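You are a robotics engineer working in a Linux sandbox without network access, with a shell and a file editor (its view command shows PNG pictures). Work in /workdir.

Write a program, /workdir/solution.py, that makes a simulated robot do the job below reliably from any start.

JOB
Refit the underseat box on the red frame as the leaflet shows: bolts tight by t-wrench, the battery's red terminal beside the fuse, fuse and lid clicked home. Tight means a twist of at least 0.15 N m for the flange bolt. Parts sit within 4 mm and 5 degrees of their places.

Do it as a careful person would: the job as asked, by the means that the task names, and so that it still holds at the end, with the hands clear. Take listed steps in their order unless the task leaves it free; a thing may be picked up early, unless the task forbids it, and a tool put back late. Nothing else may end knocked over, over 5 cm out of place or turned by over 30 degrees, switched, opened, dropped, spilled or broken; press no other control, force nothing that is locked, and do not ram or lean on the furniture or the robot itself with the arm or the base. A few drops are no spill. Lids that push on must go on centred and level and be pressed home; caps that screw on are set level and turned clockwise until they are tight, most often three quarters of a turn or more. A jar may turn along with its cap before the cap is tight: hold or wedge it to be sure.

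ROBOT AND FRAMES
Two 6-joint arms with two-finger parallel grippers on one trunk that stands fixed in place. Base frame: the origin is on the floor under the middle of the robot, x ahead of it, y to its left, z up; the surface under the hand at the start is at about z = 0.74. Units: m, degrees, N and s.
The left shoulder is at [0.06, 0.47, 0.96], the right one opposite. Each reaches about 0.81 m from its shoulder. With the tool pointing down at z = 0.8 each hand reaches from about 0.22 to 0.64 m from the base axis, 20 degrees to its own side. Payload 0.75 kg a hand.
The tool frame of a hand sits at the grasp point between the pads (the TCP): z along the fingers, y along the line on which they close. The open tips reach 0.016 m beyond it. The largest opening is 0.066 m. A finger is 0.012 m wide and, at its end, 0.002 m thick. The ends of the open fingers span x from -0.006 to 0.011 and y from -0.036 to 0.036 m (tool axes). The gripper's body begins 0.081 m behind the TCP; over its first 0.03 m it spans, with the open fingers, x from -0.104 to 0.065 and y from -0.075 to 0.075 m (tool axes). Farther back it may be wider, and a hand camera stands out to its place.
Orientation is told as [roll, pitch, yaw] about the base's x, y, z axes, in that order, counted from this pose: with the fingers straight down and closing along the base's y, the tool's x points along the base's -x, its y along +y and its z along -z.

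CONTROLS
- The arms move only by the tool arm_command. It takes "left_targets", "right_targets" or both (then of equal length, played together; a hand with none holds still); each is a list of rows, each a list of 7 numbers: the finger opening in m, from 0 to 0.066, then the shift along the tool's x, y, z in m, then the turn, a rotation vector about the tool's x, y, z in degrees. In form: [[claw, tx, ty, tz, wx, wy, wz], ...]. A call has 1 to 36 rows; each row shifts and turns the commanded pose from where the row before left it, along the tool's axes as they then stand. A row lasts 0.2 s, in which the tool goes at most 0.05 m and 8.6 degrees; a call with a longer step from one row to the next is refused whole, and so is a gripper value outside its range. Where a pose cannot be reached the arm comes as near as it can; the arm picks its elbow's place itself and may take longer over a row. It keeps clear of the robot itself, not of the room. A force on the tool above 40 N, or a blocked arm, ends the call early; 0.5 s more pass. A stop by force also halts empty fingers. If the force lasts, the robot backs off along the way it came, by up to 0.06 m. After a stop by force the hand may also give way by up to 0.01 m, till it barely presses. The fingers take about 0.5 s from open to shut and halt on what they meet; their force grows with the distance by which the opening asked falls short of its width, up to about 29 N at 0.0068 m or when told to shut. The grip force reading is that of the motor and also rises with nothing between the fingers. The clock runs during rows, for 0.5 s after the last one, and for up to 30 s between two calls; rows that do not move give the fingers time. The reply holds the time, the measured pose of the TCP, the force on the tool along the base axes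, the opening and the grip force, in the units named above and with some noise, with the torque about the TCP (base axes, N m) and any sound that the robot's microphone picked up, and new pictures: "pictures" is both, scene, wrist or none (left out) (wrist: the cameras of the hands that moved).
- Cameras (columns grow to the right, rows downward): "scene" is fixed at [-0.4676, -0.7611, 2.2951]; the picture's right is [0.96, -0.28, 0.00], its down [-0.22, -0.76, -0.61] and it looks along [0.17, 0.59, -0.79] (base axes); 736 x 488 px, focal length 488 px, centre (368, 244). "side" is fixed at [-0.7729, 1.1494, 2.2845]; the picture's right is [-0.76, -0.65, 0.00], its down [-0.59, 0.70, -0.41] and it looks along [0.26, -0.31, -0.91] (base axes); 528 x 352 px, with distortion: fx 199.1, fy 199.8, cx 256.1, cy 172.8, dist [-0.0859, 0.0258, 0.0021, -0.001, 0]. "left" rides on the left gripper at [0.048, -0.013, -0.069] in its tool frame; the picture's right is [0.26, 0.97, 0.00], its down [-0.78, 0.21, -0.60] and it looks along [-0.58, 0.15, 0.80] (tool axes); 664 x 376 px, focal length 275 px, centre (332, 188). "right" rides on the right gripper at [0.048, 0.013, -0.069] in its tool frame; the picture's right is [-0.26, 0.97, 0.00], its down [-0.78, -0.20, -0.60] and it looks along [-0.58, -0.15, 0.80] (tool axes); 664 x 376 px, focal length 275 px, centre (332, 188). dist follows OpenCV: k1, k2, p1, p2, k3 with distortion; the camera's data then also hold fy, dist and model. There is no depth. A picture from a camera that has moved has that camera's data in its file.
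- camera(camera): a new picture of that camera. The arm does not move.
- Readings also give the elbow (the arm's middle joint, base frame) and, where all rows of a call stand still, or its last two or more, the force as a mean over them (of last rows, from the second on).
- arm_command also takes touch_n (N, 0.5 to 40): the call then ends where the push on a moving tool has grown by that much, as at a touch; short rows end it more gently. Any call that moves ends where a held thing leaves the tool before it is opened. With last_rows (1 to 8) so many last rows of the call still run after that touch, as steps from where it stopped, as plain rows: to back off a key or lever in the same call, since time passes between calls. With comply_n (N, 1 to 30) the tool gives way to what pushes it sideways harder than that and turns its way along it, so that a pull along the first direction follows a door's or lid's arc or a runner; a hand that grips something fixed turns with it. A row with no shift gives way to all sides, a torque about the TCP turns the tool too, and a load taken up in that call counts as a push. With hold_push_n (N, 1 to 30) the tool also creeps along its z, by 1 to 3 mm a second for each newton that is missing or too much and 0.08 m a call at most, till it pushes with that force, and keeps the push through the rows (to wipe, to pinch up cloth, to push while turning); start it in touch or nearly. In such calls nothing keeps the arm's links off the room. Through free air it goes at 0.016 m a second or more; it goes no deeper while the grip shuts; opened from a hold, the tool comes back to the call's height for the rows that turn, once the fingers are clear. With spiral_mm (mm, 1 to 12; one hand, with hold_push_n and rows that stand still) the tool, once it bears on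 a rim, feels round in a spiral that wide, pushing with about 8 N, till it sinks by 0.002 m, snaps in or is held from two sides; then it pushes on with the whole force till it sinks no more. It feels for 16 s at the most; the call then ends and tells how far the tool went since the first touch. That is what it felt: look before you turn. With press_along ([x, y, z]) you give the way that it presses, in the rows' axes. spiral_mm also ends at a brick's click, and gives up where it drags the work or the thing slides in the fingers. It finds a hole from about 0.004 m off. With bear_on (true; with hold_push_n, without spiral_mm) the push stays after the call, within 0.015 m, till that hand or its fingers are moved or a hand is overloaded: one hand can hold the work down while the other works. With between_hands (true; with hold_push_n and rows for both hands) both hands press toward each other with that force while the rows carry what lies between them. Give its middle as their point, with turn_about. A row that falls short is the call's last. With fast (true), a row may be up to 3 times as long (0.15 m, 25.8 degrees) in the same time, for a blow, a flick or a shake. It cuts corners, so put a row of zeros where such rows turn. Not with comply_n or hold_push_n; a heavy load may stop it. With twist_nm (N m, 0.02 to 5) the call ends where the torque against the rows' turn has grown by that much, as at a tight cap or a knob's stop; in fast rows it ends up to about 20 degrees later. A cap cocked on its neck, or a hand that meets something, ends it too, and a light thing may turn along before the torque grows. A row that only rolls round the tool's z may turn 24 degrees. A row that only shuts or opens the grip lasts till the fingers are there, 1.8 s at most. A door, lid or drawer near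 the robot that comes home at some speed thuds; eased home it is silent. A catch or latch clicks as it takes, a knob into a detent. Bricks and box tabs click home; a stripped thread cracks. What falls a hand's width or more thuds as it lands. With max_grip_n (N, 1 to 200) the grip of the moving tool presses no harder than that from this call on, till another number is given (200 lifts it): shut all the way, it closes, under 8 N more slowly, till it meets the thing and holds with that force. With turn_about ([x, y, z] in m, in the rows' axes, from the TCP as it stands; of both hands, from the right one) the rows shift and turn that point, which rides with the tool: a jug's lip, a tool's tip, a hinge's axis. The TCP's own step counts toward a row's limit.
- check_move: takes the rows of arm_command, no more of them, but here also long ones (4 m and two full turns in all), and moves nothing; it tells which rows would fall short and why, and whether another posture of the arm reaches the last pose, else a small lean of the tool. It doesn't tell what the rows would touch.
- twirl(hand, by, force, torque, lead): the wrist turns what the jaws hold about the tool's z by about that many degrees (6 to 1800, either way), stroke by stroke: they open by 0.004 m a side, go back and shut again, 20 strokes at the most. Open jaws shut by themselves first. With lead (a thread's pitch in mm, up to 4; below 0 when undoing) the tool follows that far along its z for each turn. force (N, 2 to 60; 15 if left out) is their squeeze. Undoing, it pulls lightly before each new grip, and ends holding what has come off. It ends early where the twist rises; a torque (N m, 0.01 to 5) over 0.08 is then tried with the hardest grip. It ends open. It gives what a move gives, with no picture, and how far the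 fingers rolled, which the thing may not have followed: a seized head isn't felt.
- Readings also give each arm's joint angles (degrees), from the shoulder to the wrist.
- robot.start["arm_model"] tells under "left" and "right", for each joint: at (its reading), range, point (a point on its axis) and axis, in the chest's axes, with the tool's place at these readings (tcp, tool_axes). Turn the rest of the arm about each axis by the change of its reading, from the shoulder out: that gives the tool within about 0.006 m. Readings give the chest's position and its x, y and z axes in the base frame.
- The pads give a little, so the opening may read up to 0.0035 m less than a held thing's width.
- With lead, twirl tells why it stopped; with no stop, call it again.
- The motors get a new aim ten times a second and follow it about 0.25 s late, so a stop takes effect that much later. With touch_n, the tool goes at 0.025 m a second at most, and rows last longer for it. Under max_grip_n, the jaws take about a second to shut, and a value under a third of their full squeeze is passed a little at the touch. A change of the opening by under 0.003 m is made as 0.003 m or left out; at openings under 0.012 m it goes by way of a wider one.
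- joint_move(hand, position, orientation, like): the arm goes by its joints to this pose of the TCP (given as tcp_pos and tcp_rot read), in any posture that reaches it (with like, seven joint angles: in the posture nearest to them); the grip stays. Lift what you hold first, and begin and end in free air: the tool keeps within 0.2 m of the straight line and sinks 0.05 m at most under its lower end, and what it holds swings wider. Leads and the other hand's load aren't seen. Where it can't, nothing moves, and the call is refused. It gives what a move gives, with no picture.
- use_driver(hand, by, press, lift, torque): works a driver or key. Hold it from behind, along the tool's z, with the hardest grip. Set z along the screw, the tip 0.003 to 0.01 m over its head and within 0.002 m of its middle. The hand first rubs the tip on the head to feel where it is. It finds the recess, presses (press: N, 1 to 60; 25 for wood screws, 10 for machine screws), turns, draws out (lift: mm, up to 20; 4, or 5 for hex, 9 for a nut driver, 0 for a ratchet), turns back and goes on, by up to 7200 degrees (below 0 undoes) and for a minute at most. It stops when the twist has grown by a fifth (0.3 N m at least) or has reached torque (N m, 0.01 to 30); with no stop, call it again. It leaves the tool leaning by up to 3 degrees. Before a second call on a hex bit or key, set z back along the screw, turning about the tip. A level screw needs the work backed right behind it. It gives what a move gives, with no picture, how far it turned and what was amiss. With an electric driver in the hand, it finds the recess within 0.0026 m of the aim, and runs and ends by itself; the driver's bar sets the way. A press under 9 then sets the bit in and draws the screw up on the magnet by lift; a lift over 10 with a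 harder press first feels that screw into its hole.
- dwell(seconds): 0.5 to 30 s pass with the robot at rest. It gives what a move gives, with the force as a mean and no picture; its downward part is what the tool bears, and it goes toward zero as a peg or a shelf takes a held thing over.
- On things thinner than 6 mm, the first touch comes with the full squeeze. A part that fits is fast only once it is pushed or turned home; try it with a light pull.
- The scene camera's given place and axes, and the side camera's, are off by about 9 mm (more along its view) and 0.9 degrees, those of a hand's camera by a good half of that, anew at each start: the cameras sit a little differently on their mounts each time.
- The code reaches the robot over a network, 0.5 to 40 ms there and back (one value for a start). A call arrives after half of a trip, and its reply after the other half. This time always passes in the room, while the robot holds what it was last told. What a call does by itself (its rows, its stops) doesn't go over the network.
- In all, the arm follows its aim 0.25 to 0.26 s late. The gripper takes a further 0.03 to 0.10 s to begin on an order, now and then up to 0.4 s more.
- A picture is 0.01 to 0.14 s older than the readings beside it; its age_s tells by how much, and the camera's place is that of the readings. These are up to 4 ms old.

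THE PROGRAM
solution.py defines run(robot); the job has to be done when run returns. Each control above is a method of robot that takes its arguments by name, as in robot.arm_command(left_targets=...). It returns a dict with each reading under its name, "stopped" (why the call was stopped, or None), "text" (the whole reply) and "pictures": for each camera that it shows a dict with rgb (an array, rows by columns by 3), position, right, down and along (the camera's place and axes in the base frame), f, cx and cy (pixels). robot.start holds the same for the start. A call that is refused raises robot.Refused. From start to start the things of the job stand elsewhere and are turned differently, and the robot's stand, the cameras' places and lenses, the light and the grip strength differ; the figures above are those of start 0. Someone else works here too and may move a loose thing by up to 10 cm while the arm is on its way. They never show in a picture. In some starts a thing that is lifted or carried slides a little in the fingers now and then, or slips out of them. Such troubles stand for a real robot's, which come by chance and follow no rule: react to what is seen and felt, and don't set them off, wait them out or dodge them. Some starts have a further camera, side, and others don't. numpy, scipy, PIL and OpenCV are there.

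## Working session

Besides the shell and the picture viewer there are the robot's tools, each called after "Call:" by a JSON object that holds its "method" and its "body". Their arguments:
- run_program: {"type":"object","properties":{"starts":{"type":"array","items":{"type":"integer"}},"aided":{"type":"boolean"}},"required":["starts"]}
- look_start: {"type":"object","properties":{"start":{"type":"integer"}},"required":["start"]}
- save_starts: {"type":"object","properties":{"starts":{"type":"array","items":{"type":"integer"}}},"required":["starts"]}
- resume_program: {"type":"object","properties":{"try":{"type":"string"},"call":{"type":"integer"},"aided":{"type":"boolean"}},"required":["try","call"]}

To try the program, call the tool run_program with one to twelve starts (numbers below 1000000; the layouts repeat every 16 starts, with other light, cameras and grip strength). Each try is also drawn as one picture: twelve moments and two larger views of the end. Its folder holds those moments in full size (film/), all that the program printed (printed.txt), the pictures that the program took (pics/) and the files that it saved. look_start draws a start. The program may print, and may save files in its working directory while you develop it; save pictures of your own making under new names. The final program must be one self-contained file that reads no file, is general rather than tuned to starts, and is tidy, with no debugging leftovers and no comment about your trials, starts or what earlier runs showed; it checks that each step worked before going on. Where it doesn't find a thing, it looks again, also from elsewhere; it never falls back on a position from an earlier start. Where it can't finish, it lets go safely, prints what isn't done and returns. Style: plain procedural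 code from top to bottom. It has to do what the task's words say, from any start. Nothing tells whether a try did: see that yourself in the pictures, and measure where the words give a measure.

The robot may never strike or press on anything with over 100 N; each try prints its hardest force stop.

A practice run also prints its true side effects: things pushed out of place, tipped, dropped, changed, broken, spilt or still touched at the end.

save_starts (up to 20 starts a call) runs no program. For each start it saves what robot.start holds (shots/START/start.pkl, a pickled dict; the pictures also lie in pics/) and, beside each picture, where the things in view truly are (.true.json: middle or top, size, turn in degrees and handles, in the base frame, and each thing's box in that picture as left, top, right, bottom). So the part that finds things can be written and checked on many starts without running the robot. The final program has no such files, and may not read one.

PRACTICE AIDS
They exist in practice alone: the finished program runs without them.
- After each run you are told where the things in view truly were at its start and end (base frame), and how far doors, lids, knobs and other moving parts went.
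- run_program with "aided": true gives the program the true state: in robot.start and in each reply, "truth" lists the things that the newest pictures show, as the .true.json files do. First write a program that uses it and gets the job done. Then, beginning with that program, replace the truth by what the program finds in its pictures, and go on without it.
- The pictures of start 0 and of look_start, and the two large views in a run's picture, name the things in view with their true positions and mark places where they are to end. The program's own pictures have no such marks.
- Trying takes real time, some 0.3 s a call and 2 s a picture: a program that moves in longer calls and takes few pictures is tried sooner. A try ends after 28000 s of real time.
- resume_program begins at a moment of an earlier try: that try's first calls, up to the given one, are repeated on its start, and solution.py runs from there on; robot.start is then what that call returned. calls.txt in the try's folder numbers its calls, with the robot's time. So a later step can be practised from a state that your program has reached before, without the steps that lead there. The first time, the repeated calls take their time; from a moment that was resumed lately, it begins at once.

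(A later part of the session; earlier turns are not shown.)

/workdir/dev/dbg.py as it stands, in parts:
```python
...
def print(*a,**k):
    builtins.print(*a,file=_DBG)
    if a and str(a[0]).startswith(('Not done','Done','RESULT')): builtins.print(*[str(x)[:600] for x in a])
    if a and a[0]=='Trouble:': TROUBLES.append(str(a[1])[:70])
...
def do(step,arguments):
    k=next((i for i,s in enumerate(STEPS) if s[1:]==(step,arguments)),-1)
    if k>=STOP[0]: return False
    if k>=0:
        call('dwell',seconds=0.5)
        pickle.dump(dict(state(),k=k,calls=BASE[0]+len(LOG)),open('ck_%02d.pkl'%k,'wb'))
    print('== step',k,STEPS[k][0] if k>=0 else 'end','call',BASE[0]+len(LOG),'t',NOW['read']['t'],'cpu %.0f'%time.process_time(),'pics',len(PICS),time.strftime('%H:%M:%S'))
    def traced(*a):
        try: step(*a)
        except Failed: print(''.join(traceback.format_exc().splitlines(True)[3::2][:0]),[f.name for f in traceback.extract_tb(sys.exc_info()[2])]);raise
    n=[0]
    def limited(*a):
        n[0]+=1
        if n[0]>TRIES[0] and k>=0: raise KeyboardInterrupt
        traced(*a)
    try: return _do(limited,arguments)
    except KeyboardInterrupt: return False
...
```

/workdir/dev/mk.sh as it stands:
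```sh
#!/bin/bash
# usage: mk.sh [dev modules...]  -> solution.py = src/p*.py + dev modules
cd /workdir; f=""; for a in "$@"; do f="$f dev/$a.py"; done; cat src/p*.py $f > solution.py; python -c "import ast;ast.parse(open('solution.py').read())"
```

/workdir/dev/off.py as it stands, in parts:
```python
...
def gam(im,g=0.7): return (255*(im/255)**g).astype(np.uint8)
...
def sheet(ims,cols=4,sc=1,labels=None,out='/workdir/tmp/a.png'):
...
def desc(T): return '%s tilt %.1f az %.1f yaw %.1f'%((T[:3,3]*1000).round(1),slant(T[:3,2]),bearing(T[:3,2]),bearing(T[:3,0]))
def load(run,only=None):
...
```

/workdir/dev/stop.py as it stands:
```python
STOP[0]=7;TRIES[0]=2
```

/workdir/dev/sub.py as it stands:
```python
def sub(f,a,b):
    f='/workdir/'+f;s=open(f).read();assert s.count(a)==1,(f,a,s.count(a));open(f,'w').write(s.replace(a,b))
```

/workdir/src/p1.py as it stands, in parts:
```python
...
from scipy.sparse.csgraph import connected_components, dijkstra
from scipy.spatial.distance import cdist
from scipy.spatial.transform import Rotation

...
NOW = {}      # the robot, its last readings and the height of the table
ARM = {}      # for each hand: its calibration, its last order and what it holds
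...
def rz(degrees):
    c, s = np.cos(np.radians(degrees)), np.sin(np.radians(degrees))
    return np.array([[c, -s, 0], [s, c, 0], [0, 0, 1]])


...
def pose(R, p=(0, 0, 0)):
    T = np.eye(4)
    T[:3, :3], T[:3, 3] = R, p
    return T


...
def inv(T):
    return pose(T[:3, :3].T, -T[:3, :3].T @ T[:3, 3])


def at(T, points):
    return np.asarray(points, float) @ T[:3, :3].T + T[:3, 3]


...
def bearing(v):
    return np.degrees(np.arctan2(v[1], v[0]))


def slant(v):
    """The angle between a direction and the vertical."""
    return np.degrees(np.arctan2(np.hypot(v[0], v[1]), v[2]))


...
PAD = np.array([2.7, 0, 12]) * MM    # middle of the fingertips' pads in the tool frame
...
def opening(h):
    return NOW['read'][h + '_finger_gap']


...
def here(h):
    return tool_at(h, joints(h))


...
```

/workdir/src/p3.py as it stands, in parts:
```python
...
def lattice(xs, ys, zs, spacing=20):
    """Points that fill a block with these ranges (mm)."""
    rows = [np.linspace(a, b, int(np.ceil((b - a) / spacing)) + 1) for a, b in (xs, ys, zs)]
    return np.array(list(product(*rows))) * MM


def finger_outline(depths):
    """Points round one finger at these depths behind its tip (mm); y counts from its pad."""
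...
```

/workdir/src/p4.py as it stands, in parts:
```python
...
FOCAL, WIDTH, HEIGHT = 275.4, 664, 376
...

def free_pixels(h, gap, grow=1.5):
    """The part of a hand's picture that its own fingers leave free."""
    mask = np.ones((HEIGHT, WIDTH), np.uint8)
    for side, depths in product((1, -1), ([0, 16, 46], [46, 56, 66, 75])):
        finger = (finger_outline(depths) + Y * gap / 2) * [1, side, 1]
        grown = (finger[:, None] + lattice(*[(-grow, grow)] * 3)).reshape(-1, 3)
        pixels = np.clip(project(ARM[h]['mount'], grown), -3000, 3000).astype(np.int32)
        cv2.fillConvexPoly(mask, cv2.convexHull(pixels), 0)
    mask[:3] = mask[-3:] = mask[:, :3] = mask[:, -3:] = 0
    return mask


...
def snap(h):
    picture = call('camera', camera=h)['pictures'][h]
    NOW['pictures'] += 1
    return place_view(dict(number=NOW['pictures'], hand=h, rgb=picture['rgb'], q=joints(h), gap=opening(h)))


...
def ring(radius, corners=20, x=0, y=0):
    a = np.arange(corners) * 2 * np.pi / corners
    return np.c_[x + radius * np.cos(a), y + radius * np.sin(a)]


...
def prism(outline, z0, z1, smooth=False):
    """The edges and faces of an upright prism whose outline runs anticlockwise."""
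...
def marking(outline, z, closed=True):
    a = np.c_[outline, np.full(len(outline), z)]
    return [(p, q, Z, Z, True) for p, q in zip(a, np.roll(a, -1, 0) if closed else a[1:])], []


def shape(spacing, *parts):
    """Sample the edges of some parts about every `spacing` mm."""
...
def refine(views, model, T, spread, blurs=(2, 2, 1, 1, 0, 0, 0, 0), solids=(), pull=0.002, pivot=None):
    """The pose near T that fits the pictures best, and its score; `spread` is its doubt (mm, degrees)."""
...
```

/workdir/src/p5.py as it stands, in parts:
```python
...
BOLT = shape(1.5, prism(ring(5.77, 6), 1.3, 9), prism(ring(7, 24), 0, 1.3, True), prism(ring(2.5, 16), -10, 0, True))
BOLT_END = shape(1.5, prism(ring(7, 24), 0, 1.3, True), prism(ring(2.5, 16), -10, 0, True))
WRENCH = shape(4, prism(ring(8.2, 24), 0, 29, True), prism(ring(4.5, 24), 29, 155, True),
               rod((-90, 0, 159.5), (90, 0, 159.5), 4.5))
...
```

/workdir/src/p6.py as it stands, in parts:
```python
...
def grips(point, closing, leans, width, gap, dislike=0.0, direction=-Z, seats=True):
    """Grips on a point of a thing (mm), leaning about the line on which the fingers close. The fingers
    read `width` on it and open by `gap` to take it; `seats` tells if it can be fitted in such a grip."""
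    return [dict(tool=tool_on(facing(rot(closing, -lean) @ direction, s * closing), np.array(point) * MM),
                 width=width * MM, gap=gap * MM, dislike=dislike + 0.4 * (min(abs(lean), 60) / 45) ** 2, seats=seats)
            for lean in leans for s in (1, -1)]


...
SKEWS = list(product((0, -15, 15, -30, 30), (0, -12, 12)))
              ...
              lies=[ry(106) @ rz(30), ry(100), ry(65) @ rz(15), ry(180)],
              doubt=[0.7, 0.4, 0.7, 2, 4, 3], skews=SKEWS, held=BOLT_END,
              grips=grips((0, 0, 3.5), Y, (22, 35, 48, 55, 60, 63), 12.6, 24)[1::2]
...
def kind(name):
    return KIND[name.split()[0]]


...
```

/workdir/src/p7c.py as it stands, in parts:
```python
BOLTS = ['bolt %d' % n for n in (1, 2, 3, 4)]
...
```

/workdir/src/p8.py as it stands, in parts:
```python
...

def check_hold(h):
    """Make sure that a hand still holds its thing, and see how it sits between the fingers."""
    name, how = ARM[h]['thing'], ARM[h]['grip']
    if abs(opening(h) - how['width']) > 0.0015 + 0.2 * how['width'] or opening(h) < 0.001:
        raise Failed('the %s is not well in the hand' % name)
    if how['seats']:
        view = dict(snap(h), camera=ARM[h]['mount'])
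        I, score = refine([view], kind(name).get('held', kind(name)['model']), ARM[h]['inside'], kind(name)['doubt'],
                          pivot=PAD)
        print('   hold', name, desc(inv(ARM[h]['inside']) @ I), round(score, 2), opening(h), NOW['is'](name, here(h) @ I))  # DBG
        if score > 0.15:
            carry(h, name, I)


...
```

View /workdir/tmp/a.png

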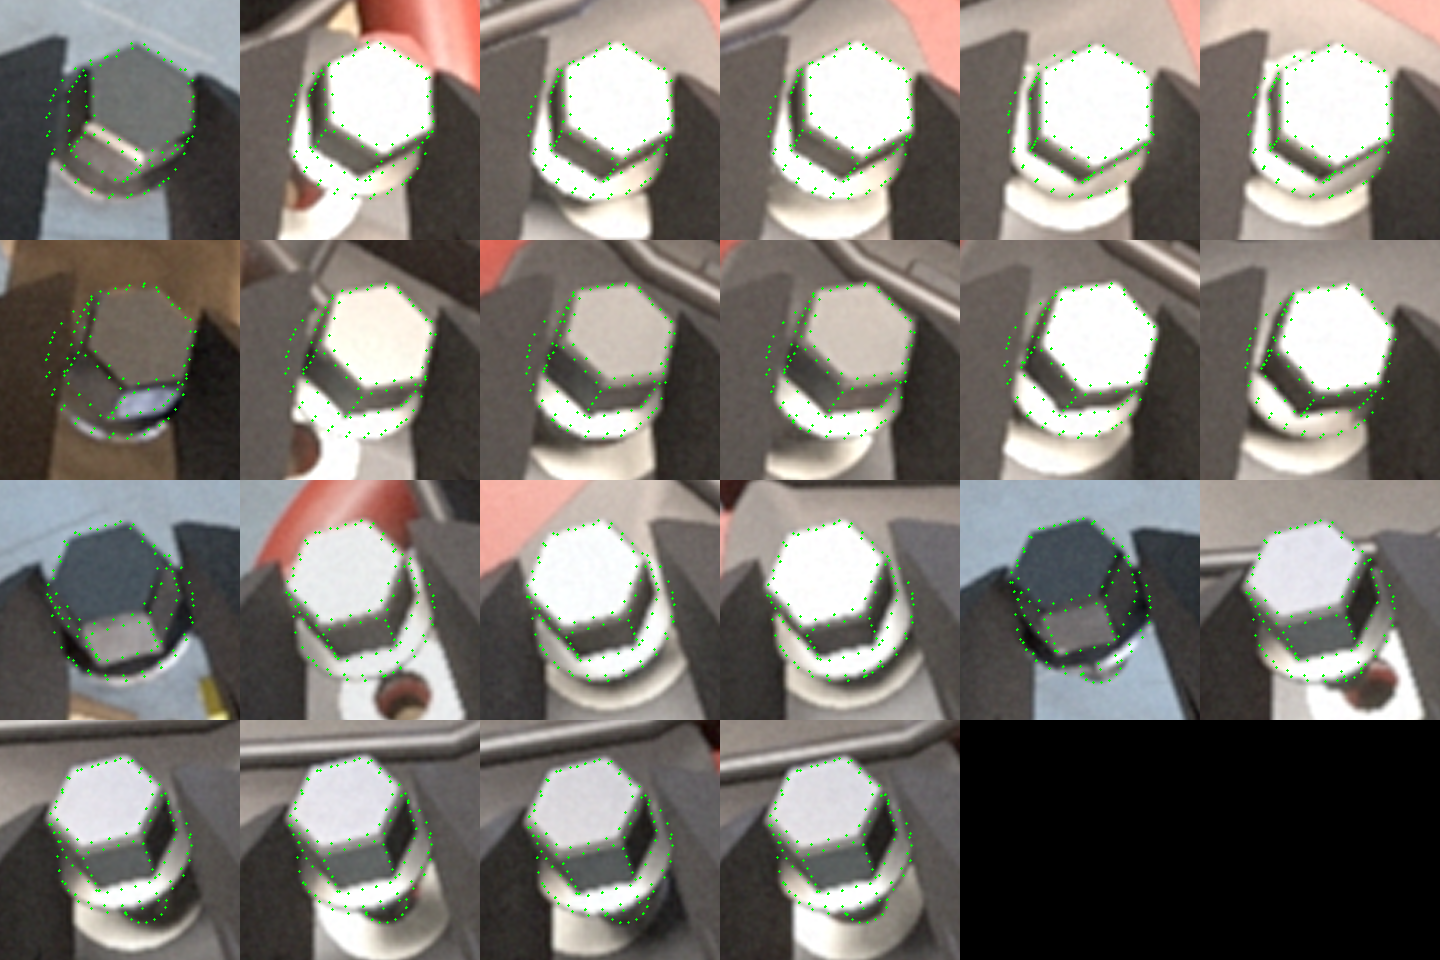

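```bash
cd /workdir && export OMP_NUM_THREADS=1 && cat > tmp/ed.py <<'E'
exec(open('/workdir/dev/sub.py').read())
sub('src/p1.py','''from scipy.spatial.distance import cdist
''','''from scipy.spatial import ConvexHull
from scipy.spatial.distance import cdist
''')
sub('src/p4.py','''def free_pixels(h, gap, grow=1.5):
    """The part of a hand's picture that its own fingers leave free."""
    mask = np.ones((HEIGHT, WIDTH), np.uint8)
    for side, depths in product((1, -1), ([0, 16, 46], [46, 56, 66, 75])):
        finger = (finger_outline(depths) + Y * gap / 2) * [1, side, 1]
        grown = (finger[:, None] + lattice(*[(-grow, grow)] * 3)).reshape(-1, 3)
''','''def finger_parts(gap):
    """The fingers as four convex clouds of points."""
    return [(finger_outline(depths) + Y * gap / 2) * [1, side, 1]
            for side, depths in product((1, -1), ([0, 16, 46], [46, 56, 66, 75]))]


def free_pixels(h, gap):
    """The part of a hand's picture that its own fingers leave free."""
    mask = np.ones((HEIGHT, WIDTH), np.uint8)
    for part in finger_parts(gap):
        grown = (part[:, None] + lattice(*[(-1.5, 1.5)] * 3)).reshape(-1, 3)
''')
sub('src/p5.py','''BOLT_END = shape(1.5, prism(ring(7, 24), 0, 1.3, True), prism(ring(2.5, 16), -10, 0, True))
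''','''BOLT_CLOSE = shape(1, prism(ring(5.77, 6), 1.3, 8.4), marking(ring(5.1, 6), 9), prism(ring(7, 24), 0, 1.3, True),
                   prism(ring(2.5, 16), -10, 0, True))
''')
sub('src/p6.py',"doubt=[0.7, 0.4, 0.7, 2, 4, 3], skews=SKEWS, held=BOLT_END,","doubt=[0.8, 0.5, 0.8, 2, 4, 3], skews=SKEWS,")
sub('src/p8.py','''        view = dict(snap(h), camera=ARM[h]['mount'])
        I, score = refine([view], kind(name).get('held', kind(name)['model']), ARM[h]['inside'], kind(name)['doubt'],
                          pivot=PAD)
        print('   hold', name, desc(inv(ARM[h]['inside']) @ I), round(score, 2), opening(h), NOW['is'](name, here(h) @ I))  # DBG
''','''        I, score = see_held(snap(h), name, ARM[h]['inside'])
        print('   hold', name, desc(inv(ARM[h]['inside']) @ I), round(score, 2), opening(h), 'tilt %.0f' % slant((here(h) @ I)[:3, 2]), NOW['is'](name, here(h) @ I))  # DBG
''')
sub('src/p8.py','''def check_hold(h):''','''def see_held(view, name, I):
    """The pose near I, in the tool frame, of a thing between the fingers, and its score."""
    fingers = [ConvexHull(part).equations * [1, 1, 1, -1] for part in finger_parts(view['gap'])]
    views = [dict(view, camera=ARM[view['hand']]['mount'], free=np.pad(np.ones((HEIGHT - 6, WIDTH - 6)), 3))]
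    if name not in BOLTS:
        return refine(views, kind(name)['model'], I, kind(name)['doubt'], solids=fingers, pivot=PAD)
    J, score = max((refine(views, BOLT_CLOSE, I @ pose(rz(spin)), kind(name)['doubt'], solids=fingers, pivot=PAD)
                    for spin in range(0, 60, 8)), key=lambda fit: fit[1])
    return J @ pose(rz(bearing((inv(J) @ I)[:3, 0]))), score


def check_hold(h):''')
E
python tmp/ed.py; cat > tmp/t4.py <<'E'
exec(open('/workdir/dev/off.py').read())
G=[]
for run in ('043','044'):
  V,L=load(run,lambda v:abs(v['gap']-0.0126)<0.001)
  for v in V:
    if 'rgb' not in v: continue
    t=min((t for t in v['truth'] if t['name']=='flange bolt'),key=lambda t:np.linalg.norm(t['centre']-v['tool'][:3,3]))
    G.append((v,t))
I=None
for v,t in G:
    tool=v['tool'];lean=180-slant(tool[:3,2])
    if t['tilt']>50: I=inv(grips((0,0,3.5),Y,(t['tilt']-lean+2,),12.6,24)[1]['tool']);print()
    t0=time.time();I,sc=see_held(v,'bolt 1',I);P=tool@I
    print(v['call'],v['hand'],round(sc,2),'tilt %.1f true %d'%(slant(P[:3,2]),t['tilt']),((at(P,[0,0,-0.0005])-t['centre'])*1000).round(1),desc(I),'%.2f'%(time.time()-t0))
E
python tmp/t4.py
```

```text
45 left 0.37 tilt 100.3 true 99 [-0.1 -0.8 -0.4] [ 0.8  0.4 14.7] tilt 128.1 az 1.5 yaw 0.0 0.19
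48 left 0.46 tilt 6.2 true 6 [-0.3 -0.1 -1.1] [ 0.5  0.  15.1] tilt 129.8 az 3.7 yaw 0.2 0.21
55 left 0.5 tilt 7.0 true 7 [ 0.8  0.2 -1.8] [ 0.5  0.1 15.2] tilt 129.5 az 0.6 yaw 0.2 0.21
57 left 0.48 tilt 6.9 true 7 [ 0.7 -0.6 -1.7] [ 0.5  0.1 15.2] tilt 129.7 az 0.5 yaw 0.2 0.22
61 left 0.48 tilt 0.3 true 0 [ 0.1 -0.2 -2.2] [ 0.6  0.4 15.1] tilt 136.3 az -3.2 yaw -0.2 0.19
63 left 0.44 tilt 2.1 true 0 [-0.2  0.2 -2.1] [ 0.8  0.6 14.9] tilt 137.4 az -4.5 yaw -0.3 0.20

28 left 0.35 tilt 101.3 true 100 [ 1.  -0.7  0.3] [ 0.2 -0.6 14.2] tilt 124.0 az 2.3 yaw 0.0 0.21
30 left 0.48 tilt 5.4 true 4 [ 1.  -0.5 -0.3] [-0.4 -0.2 15. ] tilt 125.1 az 3.1 yaw 0.1 0.25
39 left 0.48 tilt 9.0 true 11 [ 0.9 -0.4 -0.7] [-0.2 -0.2 15.2] tilt 122.5 az 2.2 yaw -0.0 0.21
41 left 0.45 tilt 10.6 true 11 [ 1.3  0.1 -1. ] [-0.6 -0.1 15.6] tilt 121.7 az 3.1 yaw -0.1 0.20
45 left 0.49 tilt 2.1 true 0 [ 0.6 -0.2 -1.6] [-0.7 -0.1 15.5] tilt 127.9 az 4.4 yaw 0.5 0.19
47 left 0.43 tilt 2.8 true 0 [ 0.6 -0.8 -1.8] [-0.4 -0.3 15.9] tilt 130.8 az 6.4 yaw 0.9 0.18

101 right 0.4 tilt 100.7 true 103 [ 0.8 -0.5 -0. ] [ 1.  -0.3 15.7] tilt 127.7 az 0.4 yaw 0.0 0.26
104 right 0.4 tilt 1.3 true 5 [-1.6  0.5 -0.6] [ 0.7 -0.5 16.9] tilt 130.1 az 0.8 yaw 0.1 0.25
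110 right 0.44 tilt 2.9 true 0 [-1.1  0.1 -1.6] [ 0.3 -0.6 17.3] tilt 130.1 az 1.1 yaw 0.1 0.24
112 right 0.47 tilt 1.7 true 0 [-0.4  0.8 -1.8] [ 0.2 -0.3 17.3] tilt 129.2 az 0.2 yaw 0.1 0.26

175 right 0.35 tilt 102.6 true 103 [ 0.9  0.8 -1.2] [ 1.4 -0.5 14.9] tilt 118.7 az 1.3 yaw 0.1 0.26
178 right 0.41 tilt 8.0 true 14 [-0.9  1.6 -1.4] [ 1.6 -0.2 15.7] tilt 124.6 az -2.6 yaw -0.3 0.24
183 right 0.43 tilt 10.0 true 15 [ 0.1  0.4 -1.8] [ 1.4 -0.2 15.8] tilt 123.1 az -2.3 yaw -0.2 0.25
185 right 0.41 tilt 10.1 true 15 [-0.3  1.1 -1.7] [ 1.3 -0.5 16.2] tilt 123.7 az -0.5 yaw -0.2 0.25
189 right 0.42 tilt 5.0 true 10 [-0.6  0.7 -1.5] [ 1.3 -0.5 16.1] tilt 123.1 az -0.8 yaw -0.2 0.25
191 right 0.43 tilt 9.5 true 10 [-0.8  1.  -2.4] [ 1.1 -0.3 15.7] tilt 119.2 az -1.3 yaw -0.1 0.24
197 right 0.42 tilt 13.1 true 14 [-0.1  0.8 -2.6] [ 1.  -0.2 15.9] tilt 115.1 az -2.9 yaw 0.3 0.29
199 right 0.42 tilt 13.1 true 15 [-0.7  1.3 -1.7] [ 1.1 -0.4 15.9] tilt 116.0 az -1.2 yaw 0.3 0.31
208 right 0.41 tilt 11.6 true 14 [-0.1  0.8 -2.1] [ 1.2 -0.3 15.7] tilt 116.2 az -2.6 yaw 0.3 0.29
210 right 0.41 tilt 13.0 true 14 [-0.5  1.3 -1.9] [ 1.  -0.4 16.1] tilt 115.5 az -1.9 yaw 0.3 0.29
216 right 0.41 tilt 13.4 true 15 [-0.9  0.9 -1.6] [ 1.1 -0.4 15.9] tilt 115.2 az -1.7 yaw 0.3 0.31
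218 right 0.42 tilt 13.4 true 15 [-0.8  1.3 -1.6] [ 1.1 -0.5 16. ] tilt 115.8 az -1.2 yaw 0.3 0.29
225 right 0.43 tilt 10.9 true 14 [-0.3  1.5 -1.6] [ 1.1 -0.6 16.2] tilt 115.6 az -0.3 yaw 0.3 0.28
227 right 0.4 tilt 13.0 true 14 [-0.2  1.  -1.4] [ 0.8 -0.4 16.4] tilt 114.2 az -0.8 yaw 0.4 0.28
233 right 0.35 tilt 4.8 true 7 [ 0.1  0.8 -1.5] [ 1.3 -0.5 15.9] tilt 114.6 az -0.4 yaw 0.4 0.30
235 right 0.36 tilt 7.8 true 8 [-1.1  0.8 -1.6] [ 1.  -0.6 15.9] tilt 112.7 az 0.1 yaw 0.4 0.27
240 right 0.42 tilt 2.4 true 0 [-0.8  0.8 -2.9] [-0.7 -0.7 15.4] tilt 123.9 az -5.1 yaw -1.3 0.25
242 right 0.42 tilt 1.2 true 0 [ 0.1  0.7 -2.2] [-0.3 -0.3 15.1] tilt 126.1 az -7.8 yaw -1.6 0.22
```

```bash
cd /workdir && export OMP_NUM_THREADS=1 && cat > tmp/ed.py <<'E'
exec(open('/workdir/dev/sub.py').read())
sub('src/p5.py','''BOLT_CLOSE = shape(1, prism(ring(5.77, 6), 1.3, 8.4), marking(ring(5.1, 6), 9), prism(ring(7, 24), 0, 1.3, True),''','''BOLT_CLOSE = shape(1, prism(ring(5.7, 6), 1.3, 8.4), marking(ring(5, 6), 9), prism(ring(6.9, 24), 0, 1.3, True),''')
sub('dev/dbg.py','''    if k>=STOP[0]: return False
    if k>=0:''','''    if k>=0:''')
sub('dev/dbg.py','''    def traced(*a):''','''    if k>=STOP[0]: return False
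    def traced(*a):''')
E
python tmp/ed.py; python tmp/t4.py | awk '{print $1,$5,$7,$8,$9,$10,$11}' | tr '\n' ';'; echo "STOP[0]=8;TRIES[0]=1" > dev/stop.py && dev/mk.sh dbg stop
```

```text
      ;45 99.6 99 [-0.1 -0.5 -0.4] [;48 4.2 6 [-0.6 0. -0.7] [;55 6.5 7 [ 0.8 0.3 -1.4];57 5.7 7 [ 0.7 -0.4 -0.8];61 0.5 0 [ 0.5 -0. -1.;63 2.0 0 [ 0.2 0.1 -1.;      ;28 99.8 100 [ 0.9 -0.6 0.2];30 3.6 4 [ 0.8 -0.5 0.2];39 8.6 11 [ 0.8 -0.3 -0.4];41 10.2 11 [ 1.3 0.4 -0.3];45 1.7 0 [ 0.7 0.2 -0.6];47 2.4 0 [ 0.9 -0.5 -0.9];      ;101 100.3 103 [ 0.7 -0.8 0.1];104 1.1 5 [-1.2 0.4 0.1] [;110 3.4 0 [-0.6 0.2 -0.8] [;112 1.9 0 [-0.2 0.4 -1. ];      ;175 102.3 103 [ 0.8 0.5 -1.1];178 12.9 14 [-1. 0.9 -1.1] [;183 10.0 15 [ 0. 0.3 -1.5];185 10.8 15 [-0.3 1. -1.5] [;189 4.8 10 [-0.6 0.6 -1.4] [;191 9.1 10 [-0.9 1. -2.5] [;197 12.7 14 [-0.1 0.7 -2.2] [;199 12.9 15 [-0.6 1.1 -1.2] [;208 11.6 14 [ 0. 0.6 -1.9];210 12.7 14 [-0.6 1. -1.3] [;216 12.9 15 [-1.1 0.7 -1.2] [;218 13.0 15 [-0.7 1. -0.9] [;225 10.4 14 [-0.1 1. -0.9] [;227 12.5 14 [-0.1 0.6 -0.6] [;233 4.5 7 [ 0.2 0.3 -0.9];235 7.5 8 [-1. 0.3 -0.9] [;240 2.9 0 [-0.7 0.3 -2. ];242 1.3 0 [-0.1 0.4 -1.5] [;
```

Call:
{"method": "resume_program", "body": {"try": "044_start0", "call": 419, "aided": true}}

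```text
start 0: the program ran to its end; ended at 1462 s after 337 calls; force stops 0; side effects: tub wrench is still touched; picture: runs/045_start0/film.png
truly, at the start (base frame, m): underseat box middle [0.55, -0.319, 0.795], turned -29.0 degrees; slim battery middle [0.544, 0.352, 0.787], turned -114.0 degrees; flange bolt middle [0.442, 0.474, 0.747], turned -140.0 degrees; flange bolt middle [0.388, 0.484, 0.755], turned -108.0 degrees; flange bolt middle [0.429, 0.415, 0.747], turned 37.0 degrees; fuse block middle [0.307, 0.223, 0.748], turned -166.0 degrees; battery lid middle [0.597, 0.506, 0.749], turned 169.0 degrees; short t-wrench middle [0.395, 0.54, 0.83], turned 0.0 degrees; leaflet middle [0.794, 0.387, 0.873], turned -88.0 degrees
truly, at the end (base frame, m): underseat box middle [0.495, 0.051, 0.809], turned -90.0 degrees; slim battery middle [0.544, 0.352, 0.787], turned -114.0 degrees; flange bolt middle [0.41, -0.132, 0.869], turned -104.0 degrees; fuse block middle [0.307, 0.223, 0.748], turned -166.0 degrees; battery lid middle [0.597, 0.506, 0.749], turned 169.0 degrees; short t-wrench middle [0.444, 0.236, 0.968], turned -162.0 degrees; lid middle [0.243, -0.661, 1.121], turned 177.0 degrees; spray can middle [0.243, -0.661, 1.037], turned 177.0 degrees; coolant bottle middle [0.382, -0.657, 1.059], turned 176.0 degrees; lid middle [0.382, -0.657, 1.163], turned 176.0 degrees; motor oil bottle middle [0.094, -0.655, 1.059], turned -180.0 degrees; lid middle [0.094, -0.655, 1.163], turned -180.0 degrees; motor oil bottle middle [-0.044, -0.655, 1.059], turned 177.0 degrees; leaflet middle [0.794, 0.387, 0.873], turned -88.0 degrees
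Not done: tightening bolt 1
RESULT t 1461.7 cpu 20 calls 337 pics 70 troubles ['the wrench does not go onto the bolt']
```

```bash
cd /workdir && cat $(ls -d runs/* | tail -1)/debug.txt
```

```text
resumed /workdir/runs/044_start0/ck_06.pkl
== step 6 starting bolt 4 call 420 t 858.4 cpu 1 pics 0 06:35:08
   ring [-0.9 -0.  -0.1] 0.52
   see bolt 4 [363.5 324.1 755.3] tilt 94.8 az 1.6 yaw -154.8 0.55 | TRUE off [0.  0.1 0.3] yaw 79 tilt 92
   see battery [544.4 351.8 740.6] tilt 0.2 az -166.5 yaw -114.1 0.42 | TRUE off [ 0.2 -0.2 -3.1] yaw -114 tilt 0
   pre bolt 4 left [356.9 323.9 768.2] tilt 168.8 az 1.6 yaw -178.4 [-0.2 -0.3 -0.1] 0.23 | TRUE off [-0.1 -0.3  0.2] yaw 79 tilt 92
   settle True 0 [ 0.  -0.3 -0.1] [-0.1  0.1 -0.4]
   settle True 2 [-0.  -0.3 -1. ] [ 0.2 -0.1  0.1]
   put down bolt 4 [282.9  -3.8 747.8] tilt 106.0 az -100.0 yaw 80.0
   see bolt 4 [284.1  -6.3 747. ] tilt 101.0 az -108.2 yaw 0.8 0.55 | TRUE off [0.2 0.2 0.1] yaw -39 tilt 106
   pre bolt 4 right [281.7 -13.7 757.9] tilt 172.0 az 71.8 yaw 71.8 [-0.6  0.2 -0. ] 0.2 | TRUE off [-0.4  0.3  0.1] yaw -39 tilt 106
   settle True 3 [-0.6  0.1 -0.3] [-0.3  0.4 -0.3]
   settle True 0 [0.4 0.4 0.9] [-0.  -0.1  0. ]
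   put down bolt 4 [282.9  -3.8 747.8] tilt 106.0 az -100.0 yaw 80.0
   see bolt 4 [283.8  -3.6 746.9] tilt 106.5 az -98.4 yaw 14.9 0.57 | TRUE off [ 0.9 -0.2  0.1] yaw -35 tilt 107
   pre bolt 4 right [282.2 -14.6 755.5] tilt 128.5 az 81.6 yaw -98.4 [ 0.1 -0.6 -0.1] 0.37 | TRUE off [ 0.9 -0.7  0. ] yaw -35 tilt 107
   settle True 0 [-0.2 -0.5 -0.3] [-0.1  0.  -0.2]
   settle True 0 [0.7 0.3 0.9] [-0.   0.1 -0.2]
   hold bolt 4 [-0.2  0.3 -0.5] tilt 4.9 az -145.5 yaw -0.2 0.39 0.0126 tilt 102 | TRUE off [-0.2 -0.1 -0.1] yaw -38 tilt 106
   hold bolt 4 [ 0.2  0.  -0.7] tilt 0.9 az 26.4 yaw -0.0 0.47 0.0126 tilt 1 | TRUE off [-0.2  0.8 -0.4] yaw -102 tilt 4
   settle True 2 [-0.3  0.   0.1] [-0.4  0.4 -0.6]
   enter 0 0 [-0.1 -0.2  0.2] tilt 0.1 az 66.0 yaw -0.1 | TRUE off [-0.5  0.3 -0.7] yaw -103 tilt 0
   turned [1.  0.6 0.6] tilt 0.6 az -145.0 yaw 65.3 | TRUE off [ 0.3  0.9 -0.2] yaw -143 tilt 0
   started [ 0.3 -0.6  0.3] tilt 1.2 az 134.0 yaw 34.6 0.35 | TRUE off [-0.3 -0.2 -0.5] yaw -143 tilt 0
== step 7 tightening bolt 1 call 493 t 1007.2 cpu 15 pics 20 06:36:16
   wrench [395.7 540.4 748. ] tilt 0.0 az -36.8 yaw 179.8 0.42 | TRUE off [ 0.8  0.3 -0. ] yaw 0 tilt 0
   stand [395.8 540.2 740. ] tilt 0.0 az 0.0 yaw 0.2
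   wrench [395.6 541.  748.7] tilt 0.8 az 23.3 yaw 178.3 0.47 | TRUE off [1.7 1.5 0.7] yaw 0 tilt 0
   settle True 0 [ 0.5 -0.7 -0.8] [-0.   0.  -0.2]
   sweep -88.70874726396883 25.291252736031176 -88.70874726396883 25.291252736031176
   wrench [446.3 232.2 909.7] tilt 0.6 az -173.7 yaw 126.4 0.47 | TRUE off [0.5 0.2 0.7] yaw -53 tilt 1
   settle False 5 [-0.4 -0.7 -1. ] [-0.1  0.3  0.1]
   hover [-0.4 -0.7  3. ] | TRUE off [ 0.3  0.4 -0.8] yaw -53 tilt 0
   engage [ 1.3 -4.7 -0.7] | TRUE off [ 1.6 -2.2 -0.4] yaw -132 tilt 1
   settle True 3 [ 0.   0.1 -0.1] [ 0.1  0.  -0.2]
   hover [2.  0.1 3.9] | TRUE off [1.4 0.9 0.2] yaw -52 tilt 0
   engage [ 1.  -1.3 -8.1] | TRUE off [ 1.5 -1.6 -0.9] yaw -131 tilt 0
   wrench [445.1 231.8 869.4] tilt 0.4 az 97.3 yaw 49.4 0.55 | TRUE off [ 0.   0.4 -0.6] yaw -131 tilt 0
   wrench [444.8 231.8 870.8] tilt 0.4 az 10.2 yaw 116.3 0.45 | TRUE off [ 0.3 -0.1  0.8] yaw 116 tilt 0
   stroke 0 113 114 0.0066
   wrench [445.1 232.3 872.3] tilt 1.1 az -54.8 yaw -173.2 0.52 | TRUE off [ 1.  -1.   2.3] yaw 6 tilt 0
   stroke 1 110 114 0.0066
   wrench [445.3 231.8 869.6] tilt 0.4 az 86.8 yaw -104.3 0.48 | TRUE off [ 0.3  0.4 -0.4] yaw -104 tilt 0
   stroke 2 111 114 0.0066
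   wrench [445.1 231.2 870.1] tilt 0.6 az -41.3 yaw -35.5 0.45 | TRUE off [ 0.7 -1.4  1.1] yaw 144 tilt 0
   stroke 3 111 114 0.0066
   wrench [445.6 231.7 871. ] tilt 0.4 az -72.0 yaw 32.1 0.51 | TRUE off [ 0.7 -0.9  2. ] yaw 32 tilt 0
   stroke 4 112 114 0.0066
   wrench [445.2 231.4 870.1] tilt 0.9 az -65.6 yaw 102.2 0.49 | TRUE off [ 0.7 -1.7  1.1] yaw -77 tilt 0
   stroke 5 110 114 0.0066
   wrench [445.4 231.8 870.2] tilt 0.6 az -61.9 yaw 172.5 0.52 | TRUE off [ 0.8 -1.   2.2] yaw 172 tilt 0
   stroke 6 110 114 0.0066
   wrench [444.3 232.3 869.5] tilt 0.8 az -8.1 yaw -121.2 0.49 | TRUE off [0.4 0.1 1.5] yaw 59 tilt 0
   stroke 7 114 114 0.0066
   wrench [444.9 232.  869.7] tilt 0.5 az -52.1 yaw -54.5 0.44 | TRUE off [ 0.4 -0.6  1.7] yaw -54 tilt 0
   stroke 8 113 114 0.0066
   wrench [445.  231.7 869.1] tilt 0.4 az -35.8 yaw 20.2 0.5 | TRUE off [ 0.5 -0.6  2.1] yaw -160 tilt 0
   stroke 9 105 114 0.0066
   wrench [445.  231.2 869.2] tilt 1.4 az -80.4 yaw 88.2 0.49 | TRUE off [ 0.3 -1.8  2.2] yaw 89 tilt 1
   stroke 10 112 114 0.0066
   wrench [445.4 232.2 869.4] tilt 1.1 az -67.8 yaw 165.0 0.51 | TRUE off [ 1.  -1.3  2.4] yaw -16 tilt 0
   stroke 11 103 114 0.0066
   wrench [445.7 230.3 871. ] tilt 1.2 az -73.5 yaw -126.6 0.5 | TRUE off [ 1.3 -3.4  5. ] yaw -126 tilt 0
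   stroke 12 112 114 0.0066
   wrench [444.9 232.  869. ] tilt 0.9 az -49.3 yaw -51.9 0.44 | TRUE off [ 0.7 -0.9  3. ] yaw 128 tilt 0
   stroke 13 105 114 0.0066
   wrench [445.1 231.8 870. ] tilt 1.5 az -65.4 yaw 21.3 0.53 | TRUE off [ 0.9 -2.1  4. ] yaw 20 tilt 0
   stroke 14 107 114 0.0066
   wrench [444.8 231.7 869.1] tilt 2.4 az -54.6 yaw 89.1 0.48 | TRUE off [ 0.8 -1.1  3.1] yaw -90 tilt 2
   stroke 15 112 114 0.0066
   wrench [445.3 232.2 869.2] tilt 1.5 az -76.9 yaw 66.2 0.47 | TRUE off [ 0.8 -1.8  3.1] yaw -112 tilt 0
   stroke 16 23 114 0.0056
   settle True 2 [ 0.2  0.  -0.1] [ 0.1 -0.1  0.3]
   settle False 5 [-0.1 -0.6  0.7] [-0.3 -0.  -0.5]
   hover [-0.1 -0.6  4.7] | TRUE off [ 1.2 -1.3 -1.1] yaw -168 tilt 1
   engage [ 2.  -3.5 -0.7] | TRUE off [ 0.8 -2.1 -1.6] yaw 177 tilt 1
   settle True 1 [ 0.4 -0.4  0.4] [ 0.2 -0.1  0.2]
   hover [ 2.4 -0.4  4.4] | TRUE off [ 1.6 -1.7 -1.4] yaw -167 tilt 1
   engage [ 4.  -2.9 -0.8] | TRUE off [ 0.7 -2.8 -1.7] yaw 177 tilt 1
   settle True 1 [ 0.3 -0.   0.3] [0.2 0.2 0.2]
   hover [0.3 2.  4.3] | TRUE off [ 1.8 -2.4 -1.6] yaw -167 tilt 1
   engage [ 2.   0.3 -0.8] | TRUE off [ 0.6 -2.8 -1.7] yaw 178 tilt 1
   settle False 5 [ 0.   1.4 -1. ] [ 0.3  0.1 -0.2]
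   hover [-2.   1.4  3. ] | TRUE off [ 1.5 -2.1 -1.9] yaw -167 tilt 1
   engage [ 1.6 -1.9 -1. ] | TRUE off [ 1.7 -3.6 -1.9] yaw 178 tilt 1
   settle False 5 [ 1.   1.  -0.4] [-0.1 -0.   0.1]
   hover [ 1.  -1.   3.6] | TRUE off [ 2.3 -3.  -1.2] yaw -166 tilt 1
   engage [ 2.9 -3.9 -1. ] | TRUE off [ 2.1 -3.7 -1.9] yaw 178 tilt 2
   settle True 5 [0.1 0.1 0.4] [ 0.  -0.3 -0.5]
   hover [3.3 0.1 4.4] | TRUE off [ 2.1 -4.  -1.4] yaw -166 tilt 2
   engage [ 5.  -2.9 -1.4] | TRUE off [ 1.5 -4.9 -2.3] yaw 179 tilt 2
   settle True 2 [-0.3 -0.5  0.1] [ 0.4 -0.  -0.1]
   hover [1.3 2.3 4.1] | TRUE off [ 2.6 -4.3 -1.8] yaw -166 tilt 3
   engage [ 2.8  0.9 -1. ] | TRUE off [ 1.9 -5.  -1.9] yaw 179 tilt 3
   settle False 5 [ 1.5 -0.2  1. ] [0.2 0.  0.6]
   hover [-0.1  2.6  5. ] | TRUE off [ 3.3 -4.7 -1.9] yaw -164 tilt 3
   engage [-0.4  0.7 -1.4] | TRUE off [ 2.2 -5.2 -2.3] yaw -179 tilt 3
   settle True 2 [-0.1 -0.4  0.4] [ 0.2  0.2 -0.1]
   hover [-3.3 -0.4  4.4] | TRUE off [ 3.3 -4.8 -2.5] yaw -164 tilt 4
   engage [-1.1 -2.  -1.7] | TRUE off [ 2.1 -6.  -2.6] yaw -179 tilt 4
   settle True 2 [-0.1  0.4 -0.2] [0.2 0.1 0.6]
   hover [-1.7 -2.4  3.8] | TRUE off [ 2.8 -4.7 -2.1] yaw -162 tilt 5
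   engage [-0.2 -5.8 -1.7] | TRUE off [ 2.4 -6.4 -2.6] yaw -178 tilt 5
   settle True 3 [ 0.5  0.1 -0.5] [-0.1 -0.1  0.1]
   hover [ 2.1 -2.7  3.5] | TRUE off [ 4.3 -5.6 -3.3] yaw -163 tilt 6
   engage [ 2.4 -6.2 -2. ] | TRUE off [ 3.1 -7.9 -2.9] yaw -178 tilt 7
 ['traced', 'tighten', 'engage']
Trouble: the wrench does not go onto the bolt
== step -1 end call 755 t 1460.8 cpu 20 pics 70 06:39:50
Not done: tightening bolt 1
RESULT t 1461.7 cpu 20 calls 337 pics 70 troubles ['the wrench does not go onto the bolt']
```

```bash
cd /workdir && export OMP_NUM_THREADS=1 && cat > tmp/t5.py <<'E'
exec(open('/workdir/dev/off.py').read())
V,L=load('045',lambda v:v['hand']=='right' and v['call']>75)
for v in V[20:]:
    b=[t for t in v['truth'] if t['name']=='flange bolt' and abs(t['centre'][0]-0.445)<0.01 and t['centre'][1]>0.2]
    w=[t for t in v['truth'] if 'wrench' in t['name']]
    print(v['call'],v['hand'],[(t['centre'],t['yaw']) for t in b],[(t['centre'],t['yaw'],t['tilt'],t['foot_top_z']) for t in w])
ims=[]
for v in V:
    if 'rgb' in v: ims.append(gam(v['rgb']));print(desc(v['camera']))
sheet(ims,2)
E
python tmp/t5.py
```

```text
77 left [] [([0.395, 0.54, 0.83], 0.0, 0, [0.748, 0.913])]
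79 left [] [([0.395, 0.54, 0.83], 0.0, 0, [0.748, 0.913])]
81 left [([0.445, 0.232, 0.869], 28.0)] [([0.395, 0.54, 0.83], 0.0, 0, [0.748, 0.913])]
84 left [] [([0.395, 0.54, 0.83], 0.0, 0, [0.748, 0.913])]
89 left [] [([0.444, 0.232, 0.991], -53.0, 1, [0.908, 1.074])]
91 right [([0.445, 0.232, 0.869], 28.0)] [([0.445, 0.232, 0.991], -53.0, 1, [0.908, 1.074])]
99 left [([0.445, 0.232, 0.869], 28.0)] [([0.445, 0.231, 0.964], -53.0, 0, [0.881, 1.046])]
102 left [([0.445, 0.232, 0.868], -48.0)] [([0.444, 0.231, 0.96], -132.0, 1, [0.876, 1.043])]
109 left [([0.445, 0.232, 0.868], -48.0)] [([0.446, 0.231, 0.964], -52.0, 0, [0.882, 1.047])]
112 left [([0.445, 0.232, 0.868], -125.0)] [([0.445, 0.232, 0.953], -131.0, 0, [0.87, 1.035])]
114 left [([0.445, 0.232, 0.868], -125.0)] [([0.445, 0.232, 0.952], -131.0, 0, [0.87, 1.035])]
120 left [([0.445, 0.232, 0.868], 122.0)] [([0.445, 0.232, 0.952], 116.0, 0, [0.87, 1.035])]
126 left [([0.445, 0.232, 0.868], 11.0)] [([0.445, 0.232, 0.952], 6.0, 0, [0.869, 1.034])]
132 left [([0.445, 0.232, 0.867], -99.0)] [([0.445, 0.232, 0.952], -104.0, 0, [0.869, 1.034])]
138 left [([0.445, 0.232, 0.867], 150.0)] [([0.445, 0.232, 0.951], 144.0, 0, [0.869, 1.034])]
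144 left [([0.445, 0.232, 0.867], 38.0)] [([0.445, 0.232, 0.951], 32.0, 0, [0.869, 1.033])]
150 left [([0.445, 0.232, 0.866], -71.0)] [([0.445, 0.232, 0.951], -77.0, 0, [0.868, 1.033])]
156 left [([0.445, 0.232, 0.866], 178.0)] [([0.445, 0.232, 0.95], 172.0, 0, [0.868, 1.033])]
162 left [([0.445, 0.232, 0.866], 64.0)] [([0.445, 0.232, 0.95], 59.0, 0, [0.868, 1.032])]
168 left [([0.445, 0.232, 0.865], -49.0)] [([0.445, 0.232, 0.95], -54.0, 0, [0.867, 1.032])]
174 left [([0.445, 0.232, 0.865], -154.0)] [([0.445, 0.232, 0.949], -160.0, 0, [0.867, 1.032])]
180 left [([0.445, 0.232, 0.865], 93.0)] [([0.445, 0.231, 0.949], 89.0, 1, [0.865, 1.033])]
186 left [([0.445, 0.232, 0.864], -11.0)] [([0.445, 0.232, 0.949], -16.0, 0, [0.866, 1.031])]
192 left [([0.445, 0.232, 0.864], -120.0)] [([0.445, 0.232, 0.948], -126.0, 0, [0.866, 1.031])]
198 left [([0.445, 0.232, 0.864], 134.0)] [([0.445, 0.232, 0.948], 128.0, 0, [0.866, 1.031])]
204 left [([0.445, 0.232, 0.864], 26.0)] [([0.445, 0.232, 0.948], 20.0, 0, [0.866, 1.03])]
210 left [([0.445, 0.232, 0.863], -87.0)] [([0.446, 0.23, 0.948], -90.0, 2, [0.863, 1.032])]
216 left [([0.445, 0.232, 0.863], -108.0)] [([0.445, 0.232, 0.948], -112.0, 0, [0.865, 1.03])]
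229 left [([0.445, 0.232, 0.863], -108.0)] [([0.444, 0.233, 0.96], -168.0, 1, [0.877, 1.043])]
232 left [([0.445, 0.232, 0.863], -108.0)] [([0.446, 0.232, 0.955], 177.0, 1, [0.871, 1.038])]
237 left [([0.445, 0.232, 0.863], -108.0)] [([0.446, 0.233, 0.96], -167.0, 1, [0.877, 1.043])]
240 left [([0.445, 0.232, 0.863], -108.0)] [([0.448, 0.233, 0.955], 177.0, 1, [0.871, 1.038])]
245 left [([0.445, 0.232, 0.863], -108.0)] [([0.444, 0.236, 0.96], -167.0, 1, [0.877, 1.043])]
248 left [([0.445, 0.232, 0.863], -109.0)] [([0.446, 0.236, 0.955], 178.0, 1, [0.871, 1.038])]
257 left [([0.445, 0.232, 0.863], -109.0)] [([0.442, 0.235, 0.959], -167.0, 1, [0.876, 1.041])]
260 left [([0.445, 0.232, 0.863], -109.0)] [([0.444, 0.235, 0.955], 178.0, 1, [0.871, 1.038])]
269 left [([0.445, 0.232, 0.863], -109.0)] [([0.444, 0.234, 0.959], -166.0, 1, [0.877, 1.042])]
272 left [([0.445, 0.232, 0.863], -109.0)] [([0.445, 0.233, 0.955], 178.0, 2, [0.872, 1.038])]
281 left [([0.445, 0.232, 0.863], -109.0)] [([0.446, 0.236, 0.96], -166.0, 2, [0.878, 1.043])]
284 left [([0.445, 0.232, 0.863], -109.0)] [([0.448, 0.235, 0.955], 179.0, 2, [0.872, 1.038])]
290 left [([0.445, 0.232, 0.863], -109.0)] [([0.444, 0.238, 0.96], -166.0, 3, [0.877, 1.044])]
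293 left [([0.445, 0.232, 0.863], -109.0)] [([0.446, 0.239, 0.955], 179.0, 3, [0.871, 1.039])]
302 left [([0.445, 0.232, 0.863], -109.0)] [([0.442, 0.239, 0.961], -164.0, 3, [0.878, 1.045])]
305 left [([0.445, 0.232, 0.863], -109.0)] [([0.442, 0.239, 0.955], -179.0, 3, [0.872, 1.038])]
311 left [([0.445, 0.232, 0.863], -109.0)] [([0.439, 0.236, 0.961], -164.0, 4, [0.877, 1.045])]
314 left [([0.445, 0.232, 0.863], -109.0)] [([0.441, 0.237, 0.955], -179.0, 4, [0.872, 1.038])]
320 left [([0.445, 0.232, 0.863], -109.0)] [([0.441, 0.234, 0.96], -162.0, 5, [0.876, 1.044])]
323 left [([0.445, 0.232, 0.863], -110.0)] [([0.442, 0.234, 0.955], -178.0, 5, [0.871, 1.039])]
330 left [([0.445, 0.232, 0.863], -110.0)] [([0.443, 0.235, 0.961], -163.0, 6, [0.876, 1.045])]
333 left [([0.445, 0.232, 0.863], -110.0)] [([0.444, 0.235, 0.955], -178.0, 7, [0.87, 1.04])]
[ 308.1   38.  1064.9] tilt 95.6 az 51.9 yaw 139.7
```

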